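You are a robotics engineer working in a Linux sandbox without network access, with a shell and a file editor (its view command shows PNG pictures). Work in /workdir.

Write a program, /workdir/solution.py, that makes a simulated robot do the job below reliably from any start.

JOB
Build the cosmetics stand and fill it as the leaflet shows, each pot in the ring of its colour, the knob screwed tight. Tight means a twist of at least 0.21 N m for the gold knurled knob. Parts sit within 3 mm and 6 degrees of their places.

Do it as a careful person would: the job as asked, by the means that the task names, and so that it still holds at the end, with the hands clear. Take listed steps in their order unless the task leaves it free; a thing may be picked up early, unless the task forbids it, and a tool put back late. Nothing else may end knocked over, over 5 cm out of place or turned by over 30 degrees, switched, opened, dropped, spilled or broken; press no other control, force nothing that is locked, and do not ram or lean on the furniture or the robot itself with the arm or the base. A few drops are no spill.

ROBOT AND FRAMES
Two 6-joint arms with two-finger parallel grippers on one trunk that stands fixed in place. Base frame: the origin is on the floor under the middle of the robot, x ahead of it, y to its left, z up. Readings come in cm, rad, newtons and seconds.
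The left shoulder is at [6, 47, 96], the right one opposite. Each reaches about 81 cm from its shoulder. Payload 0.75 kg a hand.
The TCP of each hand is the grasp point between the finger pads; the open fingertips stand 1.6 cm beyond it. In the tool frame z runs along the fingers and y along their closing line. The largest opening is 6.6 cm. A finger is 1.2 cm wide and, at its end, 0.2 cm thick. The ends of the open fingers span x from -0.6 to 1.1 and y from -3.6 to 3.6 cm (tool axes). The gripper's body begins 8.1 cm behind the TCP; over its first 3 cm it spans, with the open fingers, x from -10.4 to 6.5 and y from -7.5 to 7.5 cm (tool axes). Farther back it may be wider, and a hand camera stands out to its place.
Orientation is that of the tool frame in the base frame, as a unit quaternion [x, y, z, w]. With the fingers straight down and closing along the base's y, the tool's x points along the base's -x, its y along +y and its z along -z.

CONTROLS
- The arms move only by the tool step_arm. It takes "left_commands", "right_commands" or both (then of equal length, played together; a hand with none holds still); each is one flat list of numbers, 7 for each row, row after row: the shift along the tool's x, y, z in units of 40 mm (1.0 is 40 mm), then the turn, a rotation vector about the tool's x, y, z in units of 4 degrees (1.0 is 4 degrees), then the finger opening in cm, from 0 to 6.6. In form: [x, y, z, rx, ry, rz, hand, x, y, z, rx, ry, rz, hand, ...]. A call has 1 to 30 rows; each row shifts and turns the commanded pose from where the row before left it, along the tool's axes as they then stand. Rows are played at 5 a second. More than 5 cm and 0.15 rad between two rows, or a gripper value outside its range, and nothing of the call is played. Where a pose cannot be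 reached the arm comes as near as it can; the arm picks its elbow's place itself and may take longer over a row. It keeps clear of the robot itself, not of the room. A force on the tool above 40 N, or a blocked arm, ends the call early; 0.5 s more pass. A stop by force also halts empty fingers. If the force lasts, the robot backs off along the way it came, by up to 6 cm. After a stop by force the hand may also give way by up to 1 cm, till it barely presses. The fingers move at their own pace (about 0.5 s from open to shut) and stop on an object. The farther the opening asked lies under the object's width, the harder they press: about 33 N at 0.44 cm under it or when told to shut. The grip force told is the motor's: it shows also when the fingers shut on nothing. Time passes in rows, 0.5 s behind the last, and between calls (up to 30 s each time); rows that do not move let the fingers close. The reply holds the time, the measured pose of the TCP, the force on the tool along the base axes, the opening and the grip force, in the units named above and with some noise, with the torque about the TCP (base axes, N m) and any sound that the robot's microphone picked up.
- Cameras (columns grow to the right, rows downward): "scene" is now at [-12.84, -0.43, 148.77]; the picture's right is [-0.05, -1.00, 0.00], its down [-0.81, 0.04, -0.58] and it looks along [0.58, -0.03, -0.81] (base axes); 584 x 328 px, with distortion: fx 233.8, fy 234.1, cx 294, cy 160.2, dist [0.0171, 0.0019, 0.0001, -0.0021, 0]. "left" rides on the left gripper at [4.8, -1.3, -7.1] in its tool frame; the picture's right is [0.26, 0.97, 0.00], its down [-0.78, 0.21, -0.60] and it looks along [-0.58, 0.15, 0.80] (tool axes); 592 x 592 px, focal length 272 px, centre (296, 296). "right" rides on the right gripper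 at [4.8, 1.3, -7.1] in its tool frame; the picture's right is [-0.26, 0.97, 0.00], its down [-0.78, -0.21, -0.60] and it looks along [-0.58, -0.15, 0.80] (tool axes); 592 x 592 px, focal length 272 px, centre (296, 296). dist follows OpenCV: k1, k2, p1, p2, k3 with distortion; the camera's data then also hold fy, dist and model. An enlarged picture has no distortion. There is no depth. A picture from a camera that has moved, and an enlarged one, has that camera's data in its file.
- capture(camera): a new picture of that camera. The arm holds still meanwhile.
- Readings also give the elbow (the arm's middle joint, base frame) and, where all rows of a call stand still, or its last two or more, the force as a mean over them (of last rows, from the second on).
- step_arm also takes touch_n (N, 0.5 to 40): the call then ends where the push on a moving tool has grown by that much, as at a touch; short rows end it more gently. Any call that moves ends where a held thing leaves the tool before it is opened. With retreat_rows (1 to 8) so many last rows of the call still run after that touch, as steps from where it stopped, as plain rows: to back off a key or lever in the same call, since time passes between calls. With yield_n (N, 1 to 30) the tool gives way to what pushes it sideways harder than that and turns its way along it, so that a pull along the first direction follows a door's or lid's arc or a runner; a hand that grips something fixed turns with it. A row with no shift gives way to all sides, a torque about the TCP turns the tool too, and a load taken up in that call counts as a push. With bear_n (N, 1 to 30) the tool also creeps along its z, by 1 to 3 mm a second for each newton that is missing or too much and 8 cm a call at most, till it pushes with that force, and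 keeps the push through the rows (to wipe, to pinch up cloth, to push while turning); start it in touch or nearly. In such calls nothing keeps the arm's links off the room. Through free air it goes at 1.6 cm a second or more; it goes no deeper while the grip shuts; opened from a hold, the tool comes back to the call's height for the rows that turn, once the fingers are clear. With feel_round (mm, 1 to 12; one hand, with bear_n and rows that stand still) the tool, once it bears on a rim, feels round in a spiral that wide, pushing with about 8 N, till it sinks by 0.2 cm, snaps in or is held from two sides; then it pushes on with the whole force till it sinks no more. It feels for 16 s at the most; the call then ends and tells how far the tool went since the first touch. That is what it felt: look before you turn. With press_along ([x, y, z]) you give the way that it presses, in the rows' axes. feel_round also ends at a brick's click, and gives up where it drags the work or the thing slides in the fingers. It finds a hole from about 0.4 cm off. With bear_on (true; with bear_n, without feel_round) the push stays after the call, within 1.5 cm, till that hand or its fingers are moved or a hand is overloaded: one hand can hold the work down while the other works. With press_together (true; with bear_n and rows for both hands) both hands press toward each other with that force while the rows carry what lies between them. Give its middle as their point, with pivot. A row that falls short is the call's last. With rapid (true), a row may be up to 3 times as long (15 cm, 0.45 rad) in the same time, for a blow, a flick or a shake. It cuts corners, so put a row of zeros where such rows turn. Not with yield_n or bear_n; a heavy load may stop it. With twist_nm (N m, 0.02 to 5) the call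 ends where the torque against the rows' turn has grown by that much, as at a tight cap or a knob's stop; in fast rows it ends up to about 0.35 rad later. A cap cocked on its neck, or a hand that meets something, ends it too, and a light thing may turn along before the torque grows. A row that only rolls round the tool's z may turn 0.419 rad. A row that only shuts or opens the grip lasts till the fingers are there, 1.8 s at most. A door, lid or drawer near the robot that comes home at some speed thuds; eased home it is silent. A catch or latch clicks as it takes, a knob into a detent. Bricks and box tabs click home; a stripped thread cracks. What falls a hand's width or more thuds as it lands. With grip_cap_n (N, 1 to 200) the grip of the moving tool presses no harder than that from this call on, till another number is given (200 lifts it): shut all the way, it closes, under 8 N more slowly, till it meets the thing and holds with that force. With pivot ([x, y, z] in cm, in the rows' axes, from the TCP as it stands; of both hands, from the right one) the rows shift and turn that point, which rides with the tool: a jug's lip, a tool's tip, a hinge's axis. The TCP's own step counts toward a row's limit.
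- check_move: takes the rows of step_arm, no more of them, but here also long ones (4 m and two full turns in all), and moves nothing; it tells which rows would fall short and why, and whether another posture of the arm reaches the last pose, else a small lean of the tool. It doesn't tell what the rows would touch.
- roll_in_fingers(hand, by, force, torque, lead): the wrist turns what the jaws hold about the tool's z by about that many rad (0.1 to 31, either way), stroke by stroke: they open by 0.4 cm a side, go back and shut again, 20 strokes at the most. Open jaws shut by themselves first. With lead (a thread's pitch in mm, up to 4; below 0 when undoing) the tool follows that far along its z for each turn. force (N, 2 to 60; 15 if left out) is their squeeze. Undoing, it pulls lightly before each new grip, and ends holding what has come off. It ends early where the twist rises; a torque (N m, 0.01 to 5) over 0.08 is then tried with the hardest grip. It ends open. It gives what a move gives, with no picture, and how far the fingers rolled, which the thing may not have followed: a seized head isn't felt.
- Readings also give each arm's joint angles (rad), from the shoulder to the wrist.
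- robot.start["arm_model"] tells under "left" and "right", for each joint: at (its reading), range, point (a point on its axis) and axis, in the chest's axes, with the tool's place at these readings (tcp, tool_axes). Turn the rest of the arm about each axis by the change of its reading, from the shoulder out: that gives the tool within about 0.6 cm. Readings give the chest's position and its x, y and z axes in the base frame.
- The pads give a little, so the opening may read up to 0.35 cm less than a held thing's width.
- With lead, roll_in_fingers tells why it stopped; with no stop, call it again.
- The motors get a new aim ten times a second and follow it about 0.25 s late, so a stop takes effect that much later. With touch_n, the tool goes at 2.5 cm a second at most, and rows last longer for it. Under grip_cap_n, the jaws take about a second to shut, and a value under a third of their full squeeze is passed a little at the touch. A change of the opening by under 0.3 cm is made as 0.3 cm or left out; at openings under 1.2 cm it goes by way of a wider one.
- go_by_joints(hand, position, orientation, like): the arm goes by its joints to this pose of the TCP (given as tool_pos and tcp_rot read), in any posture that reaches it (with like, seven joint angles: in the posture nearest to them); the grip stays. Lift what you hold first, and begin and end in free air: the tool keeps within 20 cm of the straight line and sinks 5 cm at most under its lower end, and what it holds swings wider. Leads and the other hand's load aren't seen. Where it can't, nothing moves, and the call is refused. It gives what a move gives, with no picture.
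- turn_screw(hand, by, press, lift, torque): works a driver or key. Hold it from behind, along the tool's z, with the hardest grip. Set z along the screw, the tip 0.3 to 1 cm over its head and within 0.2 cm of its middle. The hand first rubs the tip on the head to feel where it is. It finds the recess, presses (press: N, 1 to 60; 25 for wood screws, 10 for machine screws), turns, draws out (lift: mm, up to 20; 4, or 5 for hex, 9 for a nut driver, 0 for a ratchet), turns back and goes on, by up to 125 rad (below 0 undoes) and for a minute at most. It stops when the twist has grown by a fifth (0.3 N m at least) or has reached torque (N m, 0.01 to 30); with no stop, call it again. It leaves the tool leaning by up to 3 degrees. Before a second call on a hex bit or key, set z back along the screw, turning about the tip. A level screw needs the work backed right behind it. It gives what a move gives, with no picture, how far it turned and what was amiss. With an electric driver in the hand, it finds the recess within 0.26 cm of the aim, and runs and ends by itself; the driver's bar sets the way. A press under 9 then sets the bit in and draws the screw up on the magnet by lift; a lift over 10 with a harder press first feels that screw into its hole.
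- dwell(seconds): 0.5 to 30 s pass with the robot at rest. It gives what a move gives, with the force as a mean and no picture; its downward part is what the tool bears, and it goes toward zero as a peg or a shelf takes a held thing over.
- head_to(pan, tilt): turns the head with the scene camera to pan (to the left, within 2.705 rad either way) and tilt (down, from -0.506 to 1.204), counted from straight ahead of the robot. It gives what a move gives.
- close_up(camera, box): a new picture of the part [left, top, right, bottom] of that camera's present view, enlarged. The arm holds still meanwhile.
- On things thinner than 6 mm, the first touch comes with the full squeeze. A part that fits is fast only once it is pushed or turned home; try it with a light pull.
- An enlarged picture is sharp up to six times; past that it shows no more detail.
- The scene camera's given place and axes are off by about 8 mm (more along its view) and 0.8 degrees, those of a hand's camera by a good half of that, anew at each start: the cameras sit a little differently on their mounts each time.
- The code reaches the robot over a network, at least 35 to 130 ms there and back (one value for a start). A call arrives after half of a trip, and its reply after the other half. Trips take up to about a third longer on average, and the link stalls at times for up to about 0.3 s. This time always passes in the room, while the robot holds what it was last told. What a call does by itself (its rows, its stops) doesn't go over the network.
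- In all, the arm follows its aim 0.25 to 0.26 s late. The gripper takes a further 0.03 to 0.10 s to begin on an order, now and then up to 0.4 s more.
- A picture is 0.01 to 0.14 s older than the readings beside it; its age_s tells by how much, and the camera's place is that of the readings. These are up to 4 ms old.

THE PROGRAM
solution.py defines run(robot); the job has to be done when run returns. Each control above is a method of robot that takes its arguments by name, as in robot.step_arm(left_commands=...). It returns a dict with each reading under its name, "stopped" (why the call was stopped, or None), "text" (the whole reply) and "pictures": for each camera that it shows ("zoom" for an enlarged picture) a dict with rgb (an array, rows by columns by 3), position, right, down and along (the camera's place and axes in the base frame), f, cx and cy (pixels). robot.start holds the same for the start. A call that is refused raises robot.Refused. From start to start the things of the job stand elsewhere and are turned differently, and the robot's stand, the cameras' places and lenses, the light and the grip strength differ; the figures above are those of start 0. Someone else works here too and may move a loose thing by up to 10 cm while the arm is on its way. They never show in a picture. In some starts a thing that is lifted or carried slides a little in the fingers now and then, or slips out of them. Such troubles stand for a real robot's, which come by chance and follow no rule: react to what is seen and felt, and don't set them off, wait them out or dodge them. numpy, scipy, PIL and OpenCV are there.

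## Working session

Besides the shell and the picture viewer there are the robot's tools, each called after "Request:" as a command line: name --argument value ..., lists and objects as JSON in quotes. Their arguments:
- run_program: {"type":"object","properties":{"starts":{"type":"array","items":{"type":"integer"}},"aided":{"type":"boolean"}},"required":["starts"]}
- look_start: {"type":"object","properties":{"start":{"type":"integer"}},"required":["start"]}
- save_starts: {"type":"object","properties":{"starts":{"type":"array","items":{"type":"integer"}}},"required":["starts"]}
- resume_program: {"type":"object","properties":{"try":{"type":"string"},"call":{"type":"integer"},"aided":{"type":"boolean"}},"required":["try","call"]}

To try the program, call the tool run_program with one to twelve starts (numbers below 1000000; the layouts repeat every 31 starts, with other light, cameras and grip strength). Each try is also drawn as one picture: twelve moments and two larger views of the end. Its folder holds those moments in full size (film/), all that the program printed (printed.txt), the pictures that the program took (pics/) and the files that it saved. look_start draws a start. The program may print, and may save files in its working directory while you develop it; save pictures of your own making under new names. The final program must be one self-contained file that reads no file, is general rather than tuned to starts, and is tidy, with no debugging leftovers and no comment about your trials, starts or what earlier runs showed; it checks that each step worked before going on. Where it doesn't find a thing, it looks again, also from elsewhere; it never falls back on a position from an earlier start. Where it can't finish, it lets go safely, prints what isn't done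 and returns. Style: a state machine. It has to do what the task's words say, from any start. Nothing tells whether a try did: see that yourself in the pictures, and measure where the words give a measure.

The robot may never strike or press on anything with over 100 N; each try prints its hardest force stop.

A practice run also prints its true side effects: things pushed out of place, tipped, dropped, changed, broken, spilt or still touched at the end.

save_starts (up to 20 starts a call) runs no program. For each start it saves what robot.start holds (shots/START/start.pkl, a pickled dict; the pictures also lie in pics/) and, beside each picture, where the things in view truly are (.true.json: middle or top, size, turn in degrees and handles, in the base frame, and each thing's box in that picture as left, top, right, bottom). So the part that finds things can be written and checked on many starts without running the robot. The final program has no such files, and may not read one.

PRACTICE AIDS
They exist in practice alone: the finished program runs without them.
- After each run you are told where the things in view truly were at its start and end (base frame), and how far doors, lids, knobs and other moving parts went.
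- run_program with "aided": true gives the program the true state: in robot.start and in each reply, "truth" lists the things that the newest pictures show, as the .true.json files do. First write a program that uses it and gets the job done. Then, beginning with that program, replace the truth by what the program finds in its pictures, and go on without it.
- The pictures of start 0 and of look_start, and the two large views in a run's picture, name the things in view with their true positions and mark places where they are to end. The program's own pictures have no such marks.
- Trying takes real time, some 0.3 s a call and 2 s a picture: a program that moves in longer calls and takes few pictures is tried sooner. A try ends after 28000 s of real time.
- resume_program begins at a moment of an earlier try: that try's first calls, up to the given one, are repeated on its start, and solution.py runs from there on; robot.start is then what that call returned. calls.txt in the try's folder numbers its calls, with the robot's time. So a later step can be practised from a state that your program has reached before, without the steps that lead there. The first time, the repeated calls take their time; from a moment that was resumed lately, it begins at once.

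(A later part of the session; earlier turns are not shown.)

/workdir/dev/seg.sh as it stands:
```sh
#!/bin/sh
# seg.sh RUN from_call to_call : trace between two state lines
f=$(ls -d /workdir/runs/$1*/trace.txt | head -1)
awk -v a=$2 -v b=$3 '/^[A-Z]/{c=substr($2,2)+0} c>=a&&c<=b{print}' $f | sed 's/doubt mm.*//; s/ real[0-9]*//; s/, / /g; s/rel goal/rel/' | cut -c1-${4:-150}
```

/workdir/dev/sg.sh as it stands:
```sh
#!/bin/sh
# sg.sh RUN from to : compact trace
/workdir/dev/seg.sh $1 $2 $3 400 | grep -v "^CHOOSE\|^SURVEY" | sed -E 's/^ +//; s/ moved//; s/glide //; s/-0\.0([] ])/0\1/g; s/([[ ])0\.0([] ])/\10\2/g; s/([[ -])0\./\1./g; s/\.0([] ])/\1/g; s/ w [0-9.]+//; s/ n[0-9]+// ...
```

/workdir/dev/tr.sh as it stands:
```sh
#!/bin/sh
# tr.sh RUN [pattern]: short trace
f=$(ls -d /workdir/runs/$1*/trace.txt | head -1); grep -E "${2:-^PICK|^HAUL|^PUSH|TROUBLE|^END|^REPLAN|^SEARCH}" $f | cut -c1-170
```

Request:
run_program --starts '[36,37,38,39,42,43,45,47]'

```text
start 36: the program ran to its end; ended at 1446 s after 1116 calls; force stops 0; side effects: none; picture: runs/047_start36/film.png
truly, at the start (base frame, cm): cream stand foot middle [47.4, 0.7, 85.3], turned -178.0 degrees; grooved cream column middle [42.8, -13.4, 78.5], turned -172.0 degrees; small green pot middle [49.6, -42.1, 76.1], turned 147.0 degrees; pink divider middle [60.0, -14.2, 78.0], turned 0.0 degrees; red lipstick middle [62.5, -34.1, 78.6], turned -90.0 degrees; small blue pot middle [34.0, -36.4, 76.6], turned 25.0 degrees; pink divider middle [60.0, -18.2, 78.0], turned 0.0 degrees; red lipstick middle [43.5, -23.9, 78.6], turned -121.0 degrees; small yellow pot middle [33.6, 5.1, 76.1], turned 119.0 degrees; pink divider middle [60.0, -22.2, 78.0], turned 0.0 degrees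; red lipstick middle [36.9, -28.8, 78.6], turned 58.0 degrees; small purple pot middle [37.7, -20.1, 77.1], turned 132.0 degrees; pink divider middle [60.0, -26.2, 78.0], turned 0.0 degrees; red lipstick middle [49.2, -29.1, 78.6], turned 142.0 degrees; cream lipstick tray middle [59.3, 33.9, 76.3], turned -144.0 degrees; gold spacer middle [31.8, 12.2, 77.3], turned 160.0 degrees
truly, at the end (base frame, cm): cream stand foot middle [41.3, -13.9, 85.3], turned 16.0 degrees; small green pot middle [44.0, -8.9, 78.1], turned 178.0 degrees; pink divider middle [46.3, -12.5, 79.0], turned -163.0 degrees; red lipstick middle [38.8, -18.3, 87.1], turned -42.0 degrees; small blue pot middle [36.3, -11.1, 78.1], turned 110.0 degrees; pink divider middle [39.8, -8.6, 79.0], turned -73.0 degrees; red lipstick middle [45.5, -16.4, 87.1], turned 44.0 degrees; small yellow pot middle [38.5, -18.8, 78.1], turned -137.0 degrees; red lipstick middle [43.6, -9.6, 87.1], turned 114.0 degrees; pink divider middle [36.1, -15.3, 79.0], turned 17.0 degrees; red lipstick middle [36.8, -11.5, 87.1], turned -83.0 degrees; cream lipstick tray middle [41.2, -13.9, 84.3], turned 106.0 degrees; pink top dish middle [41.2, -13.9, 93.0], turned -9.0 degrees; gold knurled knob middle [41.3, -13.9, 95.5], turned -129.0 degrees
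locate: the stand's foot is not to be seen
locate: the stand's foot is not to be seen
line_up: the divider does not come to rest over its place
done

start 37: the program ran to its end; ended at 1621 s after 1210 calls; force stops 0; side effects: none; picture: runs/047_start37/film.png
truly, at the start (base frame, cm): cream stand foot middle [48.0, 5.8, 85.3], turned -90.0 degrees; grooved cream column middle [32.5, 23.5, 78.5], turned -24.0 degrees; small green pot middle [26.7, -22.6, 76.0], turned -87.0 degrees; pink divider middle [55.0, -9.2, 78.0], turned 0.0 degrees; red lipstick middle [39.9, -35.0, 77.6], turned -132.0 degrees; small blue pot middle [54.7, -30.9, 77.1], turned 72.0 degrees; pink divider middle [55.0, -13.2, 78.0], turned 0.0 degrees; red lipstick middle [30.0, -37.4, 75.0], turned 165.0 degrees; small yellow pot middle [33.0, 11.7, 77.1], turned 89.0 degrees; pink divider middle [55.0, -17.2, 78.0], turned 0.0 degrees; red lipstick middle [45.1, -27.4, 78.6], turned 80.0 degrees; small purple pot middle [50.4, -38.6, 76.1], turned 124.0 degrees; pink divider middle [55.0, -21.2, 78.0], turned 0.0 degrees; red lipstick middle [54.7, -26.1, 78.6], turned -90.0 degrees; cream lipstick tray middle [60.3, 41.0, 76.3], turned -33.0 degrees; gold spacer middle [54.8, 28.6, 78.3], turned 89.0 degrees
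truly, at the end (base frame, cm): cream stand foot middle [41.1, 8.9, 85.3], turned 108.0 degrees; small green pot middle [36.0, 11.5, 78.1], turned -40.0 degrees; small blue pot middle [38.4, 3.8, 78.1], turned -43.0 degrees; pink divider middle [39.5, 13.8, 79.0], turned -72.0 degrees; red lipstick middle [43.2, 13.4, 87.1], turned 115.0 degrees; pink divider middle [42.6, 4.0, 79.0], turned 107.0 degrees; red lipstick middle [36.5, 11.1, 87.1], turned -38.0 degrees; pink divider middle [36.2, 7.3, 79.0], turned 18.0 degrees; red lipstick middle [38.8, 4.4, 87.1], turned -85.0 degrees; cream lipstick tray middle [41.0, 8.9, 84.3], turned -71.0 degrees; gold spacer middle [41.0, 8.8, 88.9], turned 18.0 degrees; pink top dish middle [41.0, 8.8, 93.0], turned 162.0 degrees; gold knurled knob middle [41.1, 8.9, 95.5], turned -179.0 degrees
pick: the hand does not get to the green pot
done

start 38: the program ran to its end; ended at 1301 s after 1016 calls; force stops 0; side effects: none; picture: runs/047_start38/film.png
truly, at the start (base frame, cm): cream stand foot middle [43.0, 0.8, 85.3], turned -90.0 degrees; grooved cream column middle [23.9, 16.1, 77.5], turned -149.0 degrees; small green pot middle [40.9, -42.6, 76.1], turned -40.0 degrees; pink divider middle [50.0, -14.2, 78.0], turned 0.0 degrees; red lipstick middle [35.9, -20.6, 78.6], turned 92.0 degrees; small blue pot middle [40.9, -30.6, 77.1], turned -114.0 degrees; pink divider middle [50.0, -18.2, 78.0], turned 0.0 degrees; red lipstick middle [24.0, -34.7, 77.6], turned -82.0 degrees; small yellow pot middle [22.0, -2.8, 76.1], turned -14.0 degrees; pink divider middle [50.0, -22.2, 78.0], turned 0.0 degrees; red lipstick middle [49.3, -33.6, 78.6], turned 162.0 degrees; small purple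 pot middle [51.3, -40.7, 76.1], turned 148.0 degrees; pink divider middle [50.0, -26.2, 78.0], turned 0.0 degrees; red lipstick middle [32.7, -44.2, 77.6], turned -47.0 degrees; cream lipstick tray middle [56.1, 36.9, 76.3], turned -170.0 degrees; gold spacer middle [38.8, 23.9, 78.3], turned -166.0 degrees
truly, at the end (base frame, cm): cream stand foot middle [32.4, 4.0, 85.3], turned -7.0 degrees; pink divider middle [33.0, 9.1, 79.0], turned -96.0 degrees; small blue pot middle [28.9, 8.4, 78.1], turned 15.0 degrees; small yellow pot middle [28.0, 0.4, 78.1], turned 100.0 degrees; pink divider middle [31.9, -1.2, 79.0], turned 83.0 degrees; red lipstick middle [28.5, 0.8, 87.1], turned 80.0 degrees; small purple pot middle [36.0, -0.5, 78.1], turned -175.0 degrees; pink divider middle [27.4, 4.5, 79.0], turned -7.0 degrees; red lipstick middle [29.3, 7.8, 87.1], turned 123.0 degrees; cream lipstick tray middle [32.4, 4.0, 84.3], turned 84.0 degrees; pink top dish middle [32.5, 4.0, 93.0], turned -84.0 degrees; gold knurled knob middle [32.4, 4.0, 95.5], turned -148.0 degrees
release: the divider is not in its place
done

start 39: the program ran to its end; ended at 1654 s after 1228 calls; force stops 0; side effects: none; picture: runs/047_start39/film.png
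truly, at the start (base frame, cm): cream stand foot middle [58.0, 5.8, 85.3], turned -90.0 degrees; grooved cream column middle [38.9, -2.0, 77.5], turned 91.0 degrees; small green pot middle [50.2, -15.3, 77.1], turned -76.0 degrees; pink divider middle [65.0, -9.2, 78.0], turned 0.0 degrees; red lipstick middle [54.1, -34.8, 77.6], turned 169.0 degrees; small blue pot middle [57.0, -17.0, 77.1], turned 81.0 degrees; pink divider middle [65.0, -13.2, 78.0], turned 0.0 degrees; red lipstick middle [58.9, -29.6, 78.6], turned 92.0 degrees; small yellow pot middle [38.7, -8.9, 76.1], turned -16.0 degrees; pink divider middle [65.0, -17.2, 78.0], turned 0.0 degrees; red lipstick middle [39.3, -15.2, 77.6], turned -119.0 degrees; small purple pot middle [45.5, -35.2, 76.6], turned -25.0 degrees; pink divider middle [65.0, -21.2, 78.0], turned 0.0 degrees; red lipstick middle [66.4, -40.4, 77.6], turned 131.0 degrees; cream lipstick tray middle [72.5, 37.7, 76.2], turned -102.0 degrees; gold spacer middle [39.5, 23.7, 77.3], turned 171.0 degrees
truly, at the end (base frame, cm): cream stand foot middle [41.6, -18.8, 85.3], turned -25.0 degrees; grooved cream column middle [41.5, -18.8, 79.5], turned 154.0 degrees; small green pot middle [47.0, -16.8, 78.1], turned 37.0 degrees; pink divider middle [36.9, -16.6, 79.0], turned -25.0 degrees; red lipstick middle [39.8, -14.1, 87.1], turned 69.0 degrees; small blue pot middle [39.7, -13.5, 78.1], turned -40.0 degrees; pink divider middle [43.8, -14.1, 79.0], turned -114.0 degrees; small yellow pot middle [36.3, -20.7, 78.1], turned 65.0 degrees; pink divider middle [39.4, -23.5, 79.0], turned 66.0 degrees; red lipstick middle [36.9, -20.5, 87.1], turned 166.0 degrees; cream lipstick tray middle [41.5, -18.8, 84.3], turned -115.0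 degrees; gold spacer middle [41.6, -18.8, 88.9], turned -66.0 degrees; pink top dish middle [41.6, -18.8, 93.0], turned 94.0 degrees; gold knurled knob middle [41.5, -18.8, 95.5], turned 149.0 degrees
haul: the stand is not where it was
pick: the hand does not get to the spacer
done

start 42: the program ran to its end; ended at 1748 s after 1084 calls; force stops 0; side effects: none; picture: runs/047_start42/film.png
truly, at the start (base frame, cm): cream stand foot middle [53.0, 0.8, 85.3], turned -90.0 degrees; grooved cream column middle [60.0, 23.6, 78.5], turned -155.0 degrees; small green pot middle [44.0, -27.6, 77.1], turned -90.0 degrees; pink divider middle [60.0, -14.2, 78.0], turned 0.0 degrees; red lipstick middle [49.5, -35.8, 78.6], turned -154.0 degrees; small blue pot middle [37.3, -40.3, 76.6], turned 116.0 degrees; pink divider middle [60.0, -18.2, 78.0], turned 0.0 degrees; red lipstick middle [49.7, -23.0, 78.6], turned -141.0 degrees; small yellow pot middle [49.2, -12.7, 77.1], turned 95.0 degrees; pink divider middle [60.0, -22.2, 78.0], turned 0.0 degrees; red lipstick middle [38.3, -29.2, 78.6], turned 105.0 degrees; small purple pot middle [36.9, -20.1, 77.1], turned -3.0 degrees; pink divider middle [60.0, -26.2, 78.0], turned 0.0 degrees; red lipstick middle [54.2, -39.6, 77.6], turned -10.0 degrees; cream lipstick tray middle [59.6, 37.5, 76.3], turned -99.0 degrees; gold spacer middle [53.6, 23.4, 78.3], turned 122.0 degrees
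truly, at the end (base frame, cm): cream stand foot middle [44.5, -0.7, 85.3], turned -22.0 degrees; grooved cream column middle [44.5, -0.7, 79.5], turned -25.0 degrees; small green pot middle [49.6, 1.5, 78.1], turned -96.0 degrees; pink divider middle [49.2, -2.6, 79.0], turned 159.0 degrees; red lipstick middle [42.3, 3.9, 87.1], turned -10.0 degrees; small blue pot middle [42.2, 4.4, 78.1], turned 79.0 degrees; pink divider middle [46.4, 4.0, 79.0], turned -111.0 degrees; red lipstick middle [39.9, -2.8, 87.1], turned -9.0 degrees; small yellow pot middle [39.2, -3.0, 78.1], turned 117.0 degrees; pink divider middle [42.5, -5.4, 79.0], turned 69.0 degrees; red lipstick middle [46.6, -5.2, 87.1], turned -77.0 degrees; small purple pot middle [46.7, -6.0, 78.1], turned -145.0 degrees; pink divider middle [39.6, 1.2, 79.0], turned -20.0 degrees; cream lipstick tray middle [44.5, -0.7, 84.3], turned -109.0 degrees; gold spacer middle [44.5, -0.7, 88.9], turned 119.0 degrees; pink top dish middle [44.4, -0.7, 93.0], turned -48.0 degrees
choose: there is no way to move the washer
choose: there is no way to move the washer
choose: there is no way to move the washer
choose: there is no way to move the washer
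choose: there is no way to move the washer
choose: there is no way to move the washer
choose: there is no way to move the washer
choose: there is no way to move the washer
choose: there is no way to move the washer
choose: there is no way to move the washer
choose: there is no way to move the washer
choose: there is no way to move the washer
choose: there is no way to move the washer
not done: 1 x washer, 1 x knob

start 43: the program ran to its end; ended at 1392 s after 1075 calls; force stops 0; side effects: none; picture: runs/047_start43/film.png
truly, at the start (base frame, cm): cream stand foot middle [44.2, 2.4, 85.3], turned -177.0 degrees; grooved cream column middle [39.0, 17.6, 78.5], turned -54.0 degrees; small green pot middle [42.8, -41.7, 76.1], turned 159.0 degrees; pink divider middle [55.0, -14.2, 78.0], turned 0.0 degrees; red lipstick middle [34.6, -41.3, 77.6], turned -22.0 degrees; small blue pot middle [53.0, -32.0, 77.1], turned -108.0 degrees; pink divider middle [55.0, -18.2, 78.0], turned 0.0 degrees; red lipstick middle [56.3, -45.6, 77.6], turned -146.0 degrees; small yellow pot middle [28.5, 2.7, 76.1], turned 118.0 degrees; pink divider middle [55.0, -22.2, 78.0], turned 0.0 degrees; red lipstick middle [44.9, -35.5, 78.6], turned -150.0 degrees; small purple pot middle [35.8, -24.0, 77.1], turned -176.0 degrees; pink divider middle [55.0, -26.2, 78.0], turned 0.0 degrees; red lipstick middle [45.0, -19.4, 78.6], turned 9.0 degrees; cream lipstick tray middle [54.5, 33.8, 76.3], turned -75.0 degrees; gold spacer middle [55.2, -11.5, 78.3], turned -88.0 degrees
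truly, at the end (base frame, cm): cream stand foot middle [39.0, -11.5, 85.3], turned 19.0 degrees; pink divider middle [40.7, -16.2, 79.0], turned 109.0 degrees; red lipstick middle [36.9, -16.0, 87.1], turned -139.0 degrees; small blue pot middle [33.9, -8.9, 78.1], turned 120.0 degrees; pink divider middle [37.3, -6.6, 79.0], turned -71.0 degrees; small yellow pot middle [36.6, -16.6, 78.1], turned -43.0 degrees; pink divider middle [34.2, -13.1, 79.0], turned 19.0 degrees; red lipstick middle [34.5, -9.3, 87.1], turned 96.0 degrees; red lipstick middle [41.2, -7.0, 87.1], turned 72.0 degrees; cream lipstick tray middle [39.0, -11.5, 84.3], turned -71.0 degrees; gold spacer middle [39.0, -11.5, 88.9], turned -68.0 degrees; pink top dish middle [39.0, -11.5, 93.0], turned 39.0 degrees; gold knurled knob middle [39.0, -11.5, 95.5], turned -10.0 degrees
done

start 45: the program ran to its end; ended at 1514 s after 993 calls; force stops 1, the hardest at 40 N; side effects: none; picture: runs/047_start45/film.png
truly, at the start (base frame, cm): cream stand foot middle [48.7, 1.6, 85.3], turned -91.0 degrees; grooved cream column middle [33.3, -0.1, 78.5], turned -163.0 degrees; small green pot middle [55.8, -39.8, 76.1], turned 106.0 degrees; pink divider middle [55.4, -13.5, 78.0], turned -1.0 degrees; red lipstick middle [44.2, -26.4, 78.6], turned 158.0 degrees; small blue pot middle [27.0, -35.1, 76.0], turned 93.0 degrees; pink divider middle [55.4, -17.5, 78.0], turned -1.0 degrees; red lipstick middle [46.2, -33.0, 78.6], turned 80.0 degrees; small yellow pot middle [46.3, -13.3, 77.1], turned -104.0 degrees; pink divider middle [55.3, -21.5, 78.0], turned -1.0 degrees; red lipstick middle [41.3, -40.4, 77.6], turned 154.0 degrees; small purple pot middle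 [38.4, -21.7, 77.1], turned -178.0 degrees; pink divider middle [55.2, -25.5, 78.0], turned -1.0 degrees; red lipstick middle [46.4, -43.0, 77.6], turned -39.0 degrees; cream lipstick tray middle [60.5, 32.2, 76.3], turned -104.0 degrees; gold spacer middle [52.2, 20.0, 78.3], turned 128.0 degrees
truly, at the end (base frame, cm): cream stand foot middle [38.2, -0.1, 85.3], turned 120.0 degrees; grooved cream column middle [38.2, -0.1, 79.5], turned 30.0 degrees; small green pot middle [32.7, 1.4, 78.1], turned 92.0 degrees; pink divider middle [42.7, 2.5, 79.0], turned -150.0 degrees; red lipstick middle [28.6, 13.2, 77.6], turned -7.0 degrees; small blue pot middle [36.7, -5.6, 78.1], turned 117.0 degrees; pink divider middle [35.7, 4.4, 79.0], turned -60.0 degrees; red lipstick middle [46.2, -33.0, 78.6], turned 80.0 degrees; small yellow pot middle [43.7, -1.6, 78.1], turned 48.0 degrees; pink divider middle [53.0, -22.0, 76.6], turned -28.0 degrees; red lipstick middle [28.8, 22.0, 77.6], turned -102.0 degrees; small purple pot middle [39.8, 5.5, 78.1], turned -133.0 degrees; pink divider middle [40.7, -4.5, 79.0], turned 120.0 degrees; red lipstick middle [46.4, -43.0, 77.6], turned -39.0 degrees; cream lipstick tray middle [60.5, 32.2, 76.3], turned -104.0 degrees; gold spacer middle [52.2, 19.9, 78.3], turned 128.0 degrees
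haul: the left arm stopped: stopped in row 23 (left hand): the force on the tool passed its limit at 40 N (the readings are from after the stop); the commanded pose is now the measured one
line_up: the divider does not come to rest over its place
line_up: the divider does not come to rest over its place
release: the divider is not in its place
pick: the divider is not where it was
pick: the divider is not where it was
choose: there is no way to move the divider
choose: there is no way to move the divider
choose: there is no way to move the divider
choose: there is no way to move the divider
choose: there is no way to move the divider
choose: there is no way to move the divider
choose: there is no way to move the divider
choose: there is no way to move the divider
pick: the divider is not where it was
choose: there is no way to move the divider
choose: there is no way to move the divider
not done: 1 x divider, 1 x tray, 4 x lipstick, 1 x spacer, 1 x dish, 1 x washer, 1 x knob

start 47: the program ran to its end; ended at 1490 s after 1127 calls; force stops 1, the hardest at 40 N; side effects: none; picture: runs/047_start47/film.png
truly, at the start (base frame, cm): cream stand foot middle [48.0, 0.8, 85.3], turned -90.0 degrees; grooved cream column middle [31.7, 1.4, 78.5], turned -155.0 degrees; small green pot middle [40.8, -22.2, 77.1], turned -30.0 degrees; pink divider middle [55.0, -14.2, 78.0], turned 0.0 degrees; red lipstick middle [53.3, -41.2, 77.6], turned -1.0 degrees; small blue pot middle [39.4, -37.8, 77.1], turned -69.0 degrees; pink divider middle [55.0, -18.2, 78.0], turned 0.0 degrees; red lipstick middle [46.8, -41.8, 77.6], turned 167.0 degrees; small yellow pot middle [31.9, -12.4, 77.1], turned -113.0 degrees; pink divider middle [55.0, -22.2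, 78.0], turned 0.0 degrees; red lipstick middle [51.4, -36.6, 78.6], turned 78.0 degrees; small purple pot middle [58.7, -40.4, 76.6], turned -123.0 degrees; pink divider middle [55.0, -26.2, 78.0], turned 0.0 degrees; red lipstick middle [36.7, -44.2, 77.6], turned -47.0 degrees; cream lipstick tray middle [56.7, 35.4, 76.3], turned 98.0 degrees; gold spacer middle [56.5, 16.6, 78.3], turned 56.0 degrees
truly, at the end (base frame, cm): cream stand foot middle [38.0, -11.2, 85.3], turned -28.0 degrees; small green pot middle [43.4, -9.5, 78.1], turned -131.0 degrees; pink divider middle [40.4, -6.6, 79.0], turned -118.0 degrees; red lipstick middle [39.7, -15.9, 87.1], turned -107.0 degrees; small blue pot middle [36.3, -5.7, 78.1], turned -73.0 degrees; pink divider middle [42.5, -13.6, 79.0], turned 152.0 degrees; red lipstick middle [33.3, -12.9, 87.1], turned 50.0 degrees; small yellow pot middle [32.5, -12.8, 78.1], turned -79.0 degrees; pink divider middle [35.6, -15.7, 79.0], turned 62.0 degrees; red lipstick middle [36.2, -6.5, 87.1], turned 63.0 degrees; small purple pot middle [39.7, -16.6, 78.1], turned -74.0 degrees; pink divider middle [33.5, -8.8, 79.0], turned -28.0 degrees; red lipstick middle [42.7, -9.5, 87.1], turned -179.0 degrees; cream lipstick tray middle [38.0, -11.2, 84.3], turned 65.0 degrees; gold spacer middle [38.0, -11.1, 88.9], turned -11.0 degrees; pink top dish middle [38.0, -11.1, 93.0], turned -13.0 degrees
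haul: the left arm stopped: stopped in row 13 (left hand): the force on the tool passed its limit at 40 N (the readings are from after the stop); the commanded pose is now the measured one
done
```

```bash
cd /workdir; cat /tmp/sim2.txt | cut -c1-150 | tr '\n' ';'; echo; dev/tr.sh 047_start42 | grep -v "SEARCH\|no way" | tail -12; echo; dev/tr.sh 047_start45 | grep -v "SEARCH\|no way" | tail -32 | sed -E 's/ real[0-9]+//' | cut -c1-120
```

```text
1020 37s 27 ;1021 35s 24 ;1022 31s 25 ;1023 30s 25 ;1024 16s 14 STUCK [('divider', [55.0, 0.0, 75.0], 0)];1025 49s 22 ;1026 25s 24 ;1027 40s 26 ;1028 41s 29 ;1029 39s 26 ;1030 36s 23 ;2000 37s 28 ;2001 21s 24 ;2002 27s 24 ;2003 36s 24 ;2004 35s 26 ;2005 33s 26 ;2006 33s 26 ;2007 42s 24 ;2008 31s 26 ;2009 55s 25 ;2010 31s 29 ;2011 37s 27 ;2012 31s 24 ;2013 35s 26 ;2014 26s 24 ;2015 27s 23 ;2016 27s 23 ;2017 39s 24 ;2018 26s 27 ;2019 31s 25 ;2020 28s 24 ;2021 28s 22 STUCK [('knob', [27.0, 11.0, 75.0], 0)];2022 28s 24 ;2023 42s 26 ;2024 34s 24 ;2025 32s 23 ;2026 40s 26 ;2027 22s 25 ;2028 25s 26 ;2029 27s 25 ;2030 28s 22 ;
PICK c571 t869 real1641 divider r40 cost 2.6 from [57.2, -23.9, 75.0] lean 0
PICK c617 t932 real1781 tray l28 cost 4.5 from [56.7, 38.2, 75.0] lean 0
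PICK c696 t1082 real2138 lipstick r35 cost 0.2 from [30.3, 14.6, 74.0] lean 0
PICK c739 t1152 real2249 lipstick r35 cost 1.1 from [48.4, -36.8, 74.0] lean 0
PICK c742 t1156 real2256 lipstick r35 cost 1.1 from [36.0, -28.3, 75.0] lean 0
PICK c785 t1223 real2359 lipstick r35 cost 1.6 from [52.4, -39.3, 74.0] lean 0
PICK c787 t1227 real2365 lipstick r35 cost 1.8 from [48.5, -37.2, 74.0] lean 0
PICK c790 t1235 real2374 lipstick r35 cost 1.6 from [47.0, -34.4, 75.0] lean 0
PICK c825 t1282 real2464 lipstick r45 cost 4.5 from [51.8, -37.0, 74.0] lean 0
PICK c865 t1344 real2560 spacer l35 cost 1.2 from [50.8, 24.3, 75.0] lean 0
PICK c908 t1401 real2657 dish l28 cost 4.4 from [40.0, 35.7, 75.0] lean 0
END c1084 t1748 real3156

PICK c72 t97 column l57 cost 2.4 from [34.0, 1.0, 75.0] lean 0
HAUL c125 t158 HAUL l30 to (39,1) +0
PICK c155 t198 yellow pot r30 cost 1.5 from [47.2, -12.0, 75.0] lean 0
PICK c191 t243 green pot r30 cost 1.7 from [56.8, -38.6, 74.0] lean 0
PICK c236 t302 purple pot r30 cost 1.9 from [39.3, -20.6, 75.0] lean 0
PICK c278 t359 ASIDE blue pot r90 cost 9.2 from [29.9, -34.0, 76.0] lean 90
PICK c306 t402 blue pot l55 cost 4.0 from [26.9, 14.2, 76.2] lean 93
REPLAN c339 t454 
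PICK c371 t490 divider r40 cost 2.0 from [56.2, -12.2, 75.0] lean 0
PICK c447 t586 divider r40 cost 2.1 from [56.1, -16.2, 75.0] lean 0
HAUL c509 t662 HAUL l30 to (39,1) -120
  TROUBLE the left arm stopped: stopped in row 23 (left hand): the force on the tool passed its limit at 40 N (the readi
HAUL c533 t704 HAUL r15 to (39,1) -30
PICK c558 t739 divider r40 cost 2.1 from [56.1, -20.2, 75.0] lean 0
  TROUBLE the divider does not come to rest over its place
REPLAN c618 t819 
  TROUBLE the divider does not come to rest over its place
REPLAN c672 t889 
  TROUBLE the divider is not in its place
PICK c693 t911 ASIDE lipstick r35 cost 1.1 from [45.1, -25.2, 75.0] lean 0
PICK c720 t953 divider r40 cost 6.3 from [53.5, -23.8, 75.0] lean 0
  TROUBLE the divider is not where it was
PICK c734 t966 divider r40 cost 6.2 from [56.0, -24.2, 75.0] lean 0
PICK c795 t1046 divider r32 cost 3.1 from [30.1, 12.6, 74.6] lean 8
  TROUBLE the divider is not where it was
PICK c840 t1144 ASIDE lipstick r45 cost 4.7 from [42.3, -39.3, 74.0] lean 0
PICK c955 t1423 divider r32 cost 4.3 from [49.9, -44.2, 74.0] lean 0
  TROUBLE the divider is not where it was
END c993 t1514
```

```bash
cd /workdir; dev/sg.sh 047_start45 558 693 150 | sed -E 's/ doubt mm.*//' | grep -v "^grip\|column\| foot " | cut -c1-100 | head -90
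```

```text
PICK c558 t739 divider r40 cost 2.1 from [56.1 -20.2 75] lean 0
fit195 divider m0.78 [.08 -.05 -.06] [0 -.7 .3] 
settle False 4 [-.22 .06 -.05] [-.4 -.4 0]
c565 [1.53 -.08 -2.17] got [1.32 .01 -2.25] F [-8 -5 5] 
c566 [.6 -.09 -.38] got [.46 -.2 -.49] F [-8 -5 5] 
c567 [.33 .1 -.12] got [.35 .14 -.19] F [-8 -5 4] 
c569 [0  4.6] got [-.19 -.48 3.08] F [2 0 -9] rel [22.22 3.73 1.97] [-1.4 -.2 59.7]
c570 [0  1.52] got [.05 -.03 1.46] F [1 0 -7] rel [22.28 3.73 3.42] [-1.7 -.2 59.7]
CARRY c570 t759 
swing c571 off 2.5 cm 2.6 deg got [.01 -.04 .05] dt 1.0
LINE_UP c572 t766 
fit196 divider m0.80 [-.19 .28 .11] [-.1 .3 0] 
fit197 divider m0.67 [-.06 -.04 .21] [.1 -.1 -.2] 
settle False 6 [.03 -.04 -.21] [-.5 -.1 -.2]
fit200 divider m0.68 [-.08 .03 .03] [-.1 0 -.2] 
fit201 divider m0.65 [-.06 -.03 0] [0 0 -.3] 
settle False 6 [.05 -.16 -.13] [-.8 0 -.1]
fit204 divider m0.69 [-.08 .03 0] [.1 0 -.2] 
fit205 divider m0.66 [-.06 -.03 .01] [0 0 -.3] 
settle True 2 [.05 -.01 -.08] [.2 -.2 .3]
fit208 divider m0.70 [-.08 .01 -.03] [.4 .1 -.2] 
fit209 divider m0.67 [-.06 -.03 0] [0 -.1 -.2] 
settle True 3 [-.04 -.01 -.14] [0 .1 -.4]
fit212 divider m0.68 [-.08 .01 -.01] [0 0 -.2] 
fit213 divider m0.66 [-.06 -.03 0] [0 -.1 -.2] 
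settle False 6 [0 .04 0] [.1 .1 -.2]
fit216 divider m0.69 [-.08 .04 0] [.1 0 -.1] 
fit217 divider m0.66 [-.05 -.03 -.04] [0 0 -.3] 
TROUBLE the divider does not come to rest over its place
RECOVER c607 t809 
c610 [.16 -.03 2.7] got [-.25 -.2 .79] F [1 1 -8] rel [-.27 .59 8.39] [2.2 0 -.3]
swing c611 off 2.7 cm 2.8 deg got [.07 .01 .01] dt .9
REPLAN c618 t819 
CARRY c618 t819 
LINE_UP c619 t826 
fit220 divider m0.80 [-.17 .26 -.04] [0 .4 -.1] 
fit221 divider m0.67 [-.06 -.04 .12] [0 -.1 -.2] 
settle False 6 [.13 -.04 .06] [-.3 -.4 -.3]
fit224 divider m0.72 [-.1 .06 .03] [-.2 0 -.1] 
fit225 divider m0.65 [-.06 -.04 .02] [0 0 -.2] 
settle False 6 [.01 -.12 -.22] [-.4 -.4 -.3]
fit228 divider m0.71 [-.1 .05 .02] [-.2 .1 0] 
fit229 divider m0.64 [-.06 -.03 -.01] [0 0 -.2] 
settle False 6 [-.2 -.02 -.07] [.2 .1 -.2]
fit232 divider m0.71 [-.1 .05 .03] [-.2 0 0] 
fit233 divider m0.66 [-.06 -.04 .03] [0 0 -.1] 
settle False 6 [-.06 .07 .01] [.3 .1 -.2]
fit236 divider m0.71 [-.1 .05 .01] [-.2 0 0] 
fit237 divider m0.66 [-.06 -.04 .01] [0 0 -.1] 
settle False 6 [-.03 .16 -.06] [.4 .2 -.1]
fit240 divider m0.71 [-.1 .05 0] [-.1 0 0] 
fit241 divider m0.65 [-.06 -.03 -.05] [0 -.1 -.2] 
TROUBLE the divider does not come to rest over its place
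RECOVER c661 t878 
c664 [-.1 .12 2.81] got [-.39 -.2 1] F [1 0 -7] rel [-.18 .56 8.52] [1.6 0 -.6]
swing c665 off 2.6 cm 2.8 deg got [.05 0 ] dt .9
REPLAN c672 t889 
CARRY c672 t889 
SET_DOWN c673 t894 
fit244 divider m0.78 [.25 .02 -.12] [.3 .7 0] 
fit245 divider m0.65 [0 .07 -.03] [-.2 0 -.1] 
settle False 3 [.13 .25 .56] [.1 -.3 .4]
c679 [0  -1.66] got [.41 .2 -.05] F [-16 -10 30] 
RELEASE c679 t901 
c681 [.11 0 7.7] got [-.26 -.91 5.5] F [0 1 -8] 
fit246 divider m0.22 [-.73 -.89 -.33] [1.7 -2.2 13.2] 
TROUBLE the divider is not in its place
RECOVER c683 t904 
swing c686 off 2.3 cm 2.5 deg got [-.03 .03 -.01] dt .9
PICK c693 t911 ASIDE lipstick r35 cost 1.1 from [45.1 -25.2 75] lean 0
fit247 lipstick m0.72 [-.05 -.11 -.01] [-.3 .2 0] 
settle True 2 [.19 -.02 -.1] [-.5 .2 0]
c698 [-.85 -1.47 -2.1] got [-1.21 -1.73 -3.22] F [17 12 -6] 
c700 [0  4.6] got [-.15 -.14 4.37] F [0 0 -8] 
```

```bash
cd /workdir; ls; wc -l src/*.py; cat dev/opt.py; cat build.sh; df -h . | tail -1
```

```text
build.sh
dev
mont.py
pics
rp.sh
runs
shots
solution.py
src
start0
v
   118 src/a_geom.py
   130 src/b_shape.py
   306 src/c_parts.py
   244 src/d_vision.py
   333 src/e_arm.py
   336 src/f_world.py
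    58 src/g_cal.py
   420 src/h_plan.py
   675 src/i_job.py
  2620 total
OPT={}
#!/bin/sh
# build.sh [extra dev files...] -> solution.py
cd /workdir; cat src/*.py "$@" > solution.py; python3 -c "import ast;ast.parse(open('solution.py').read())"; wc -l solution.py
/dev/vda        252G   32G   50G  39% /
```

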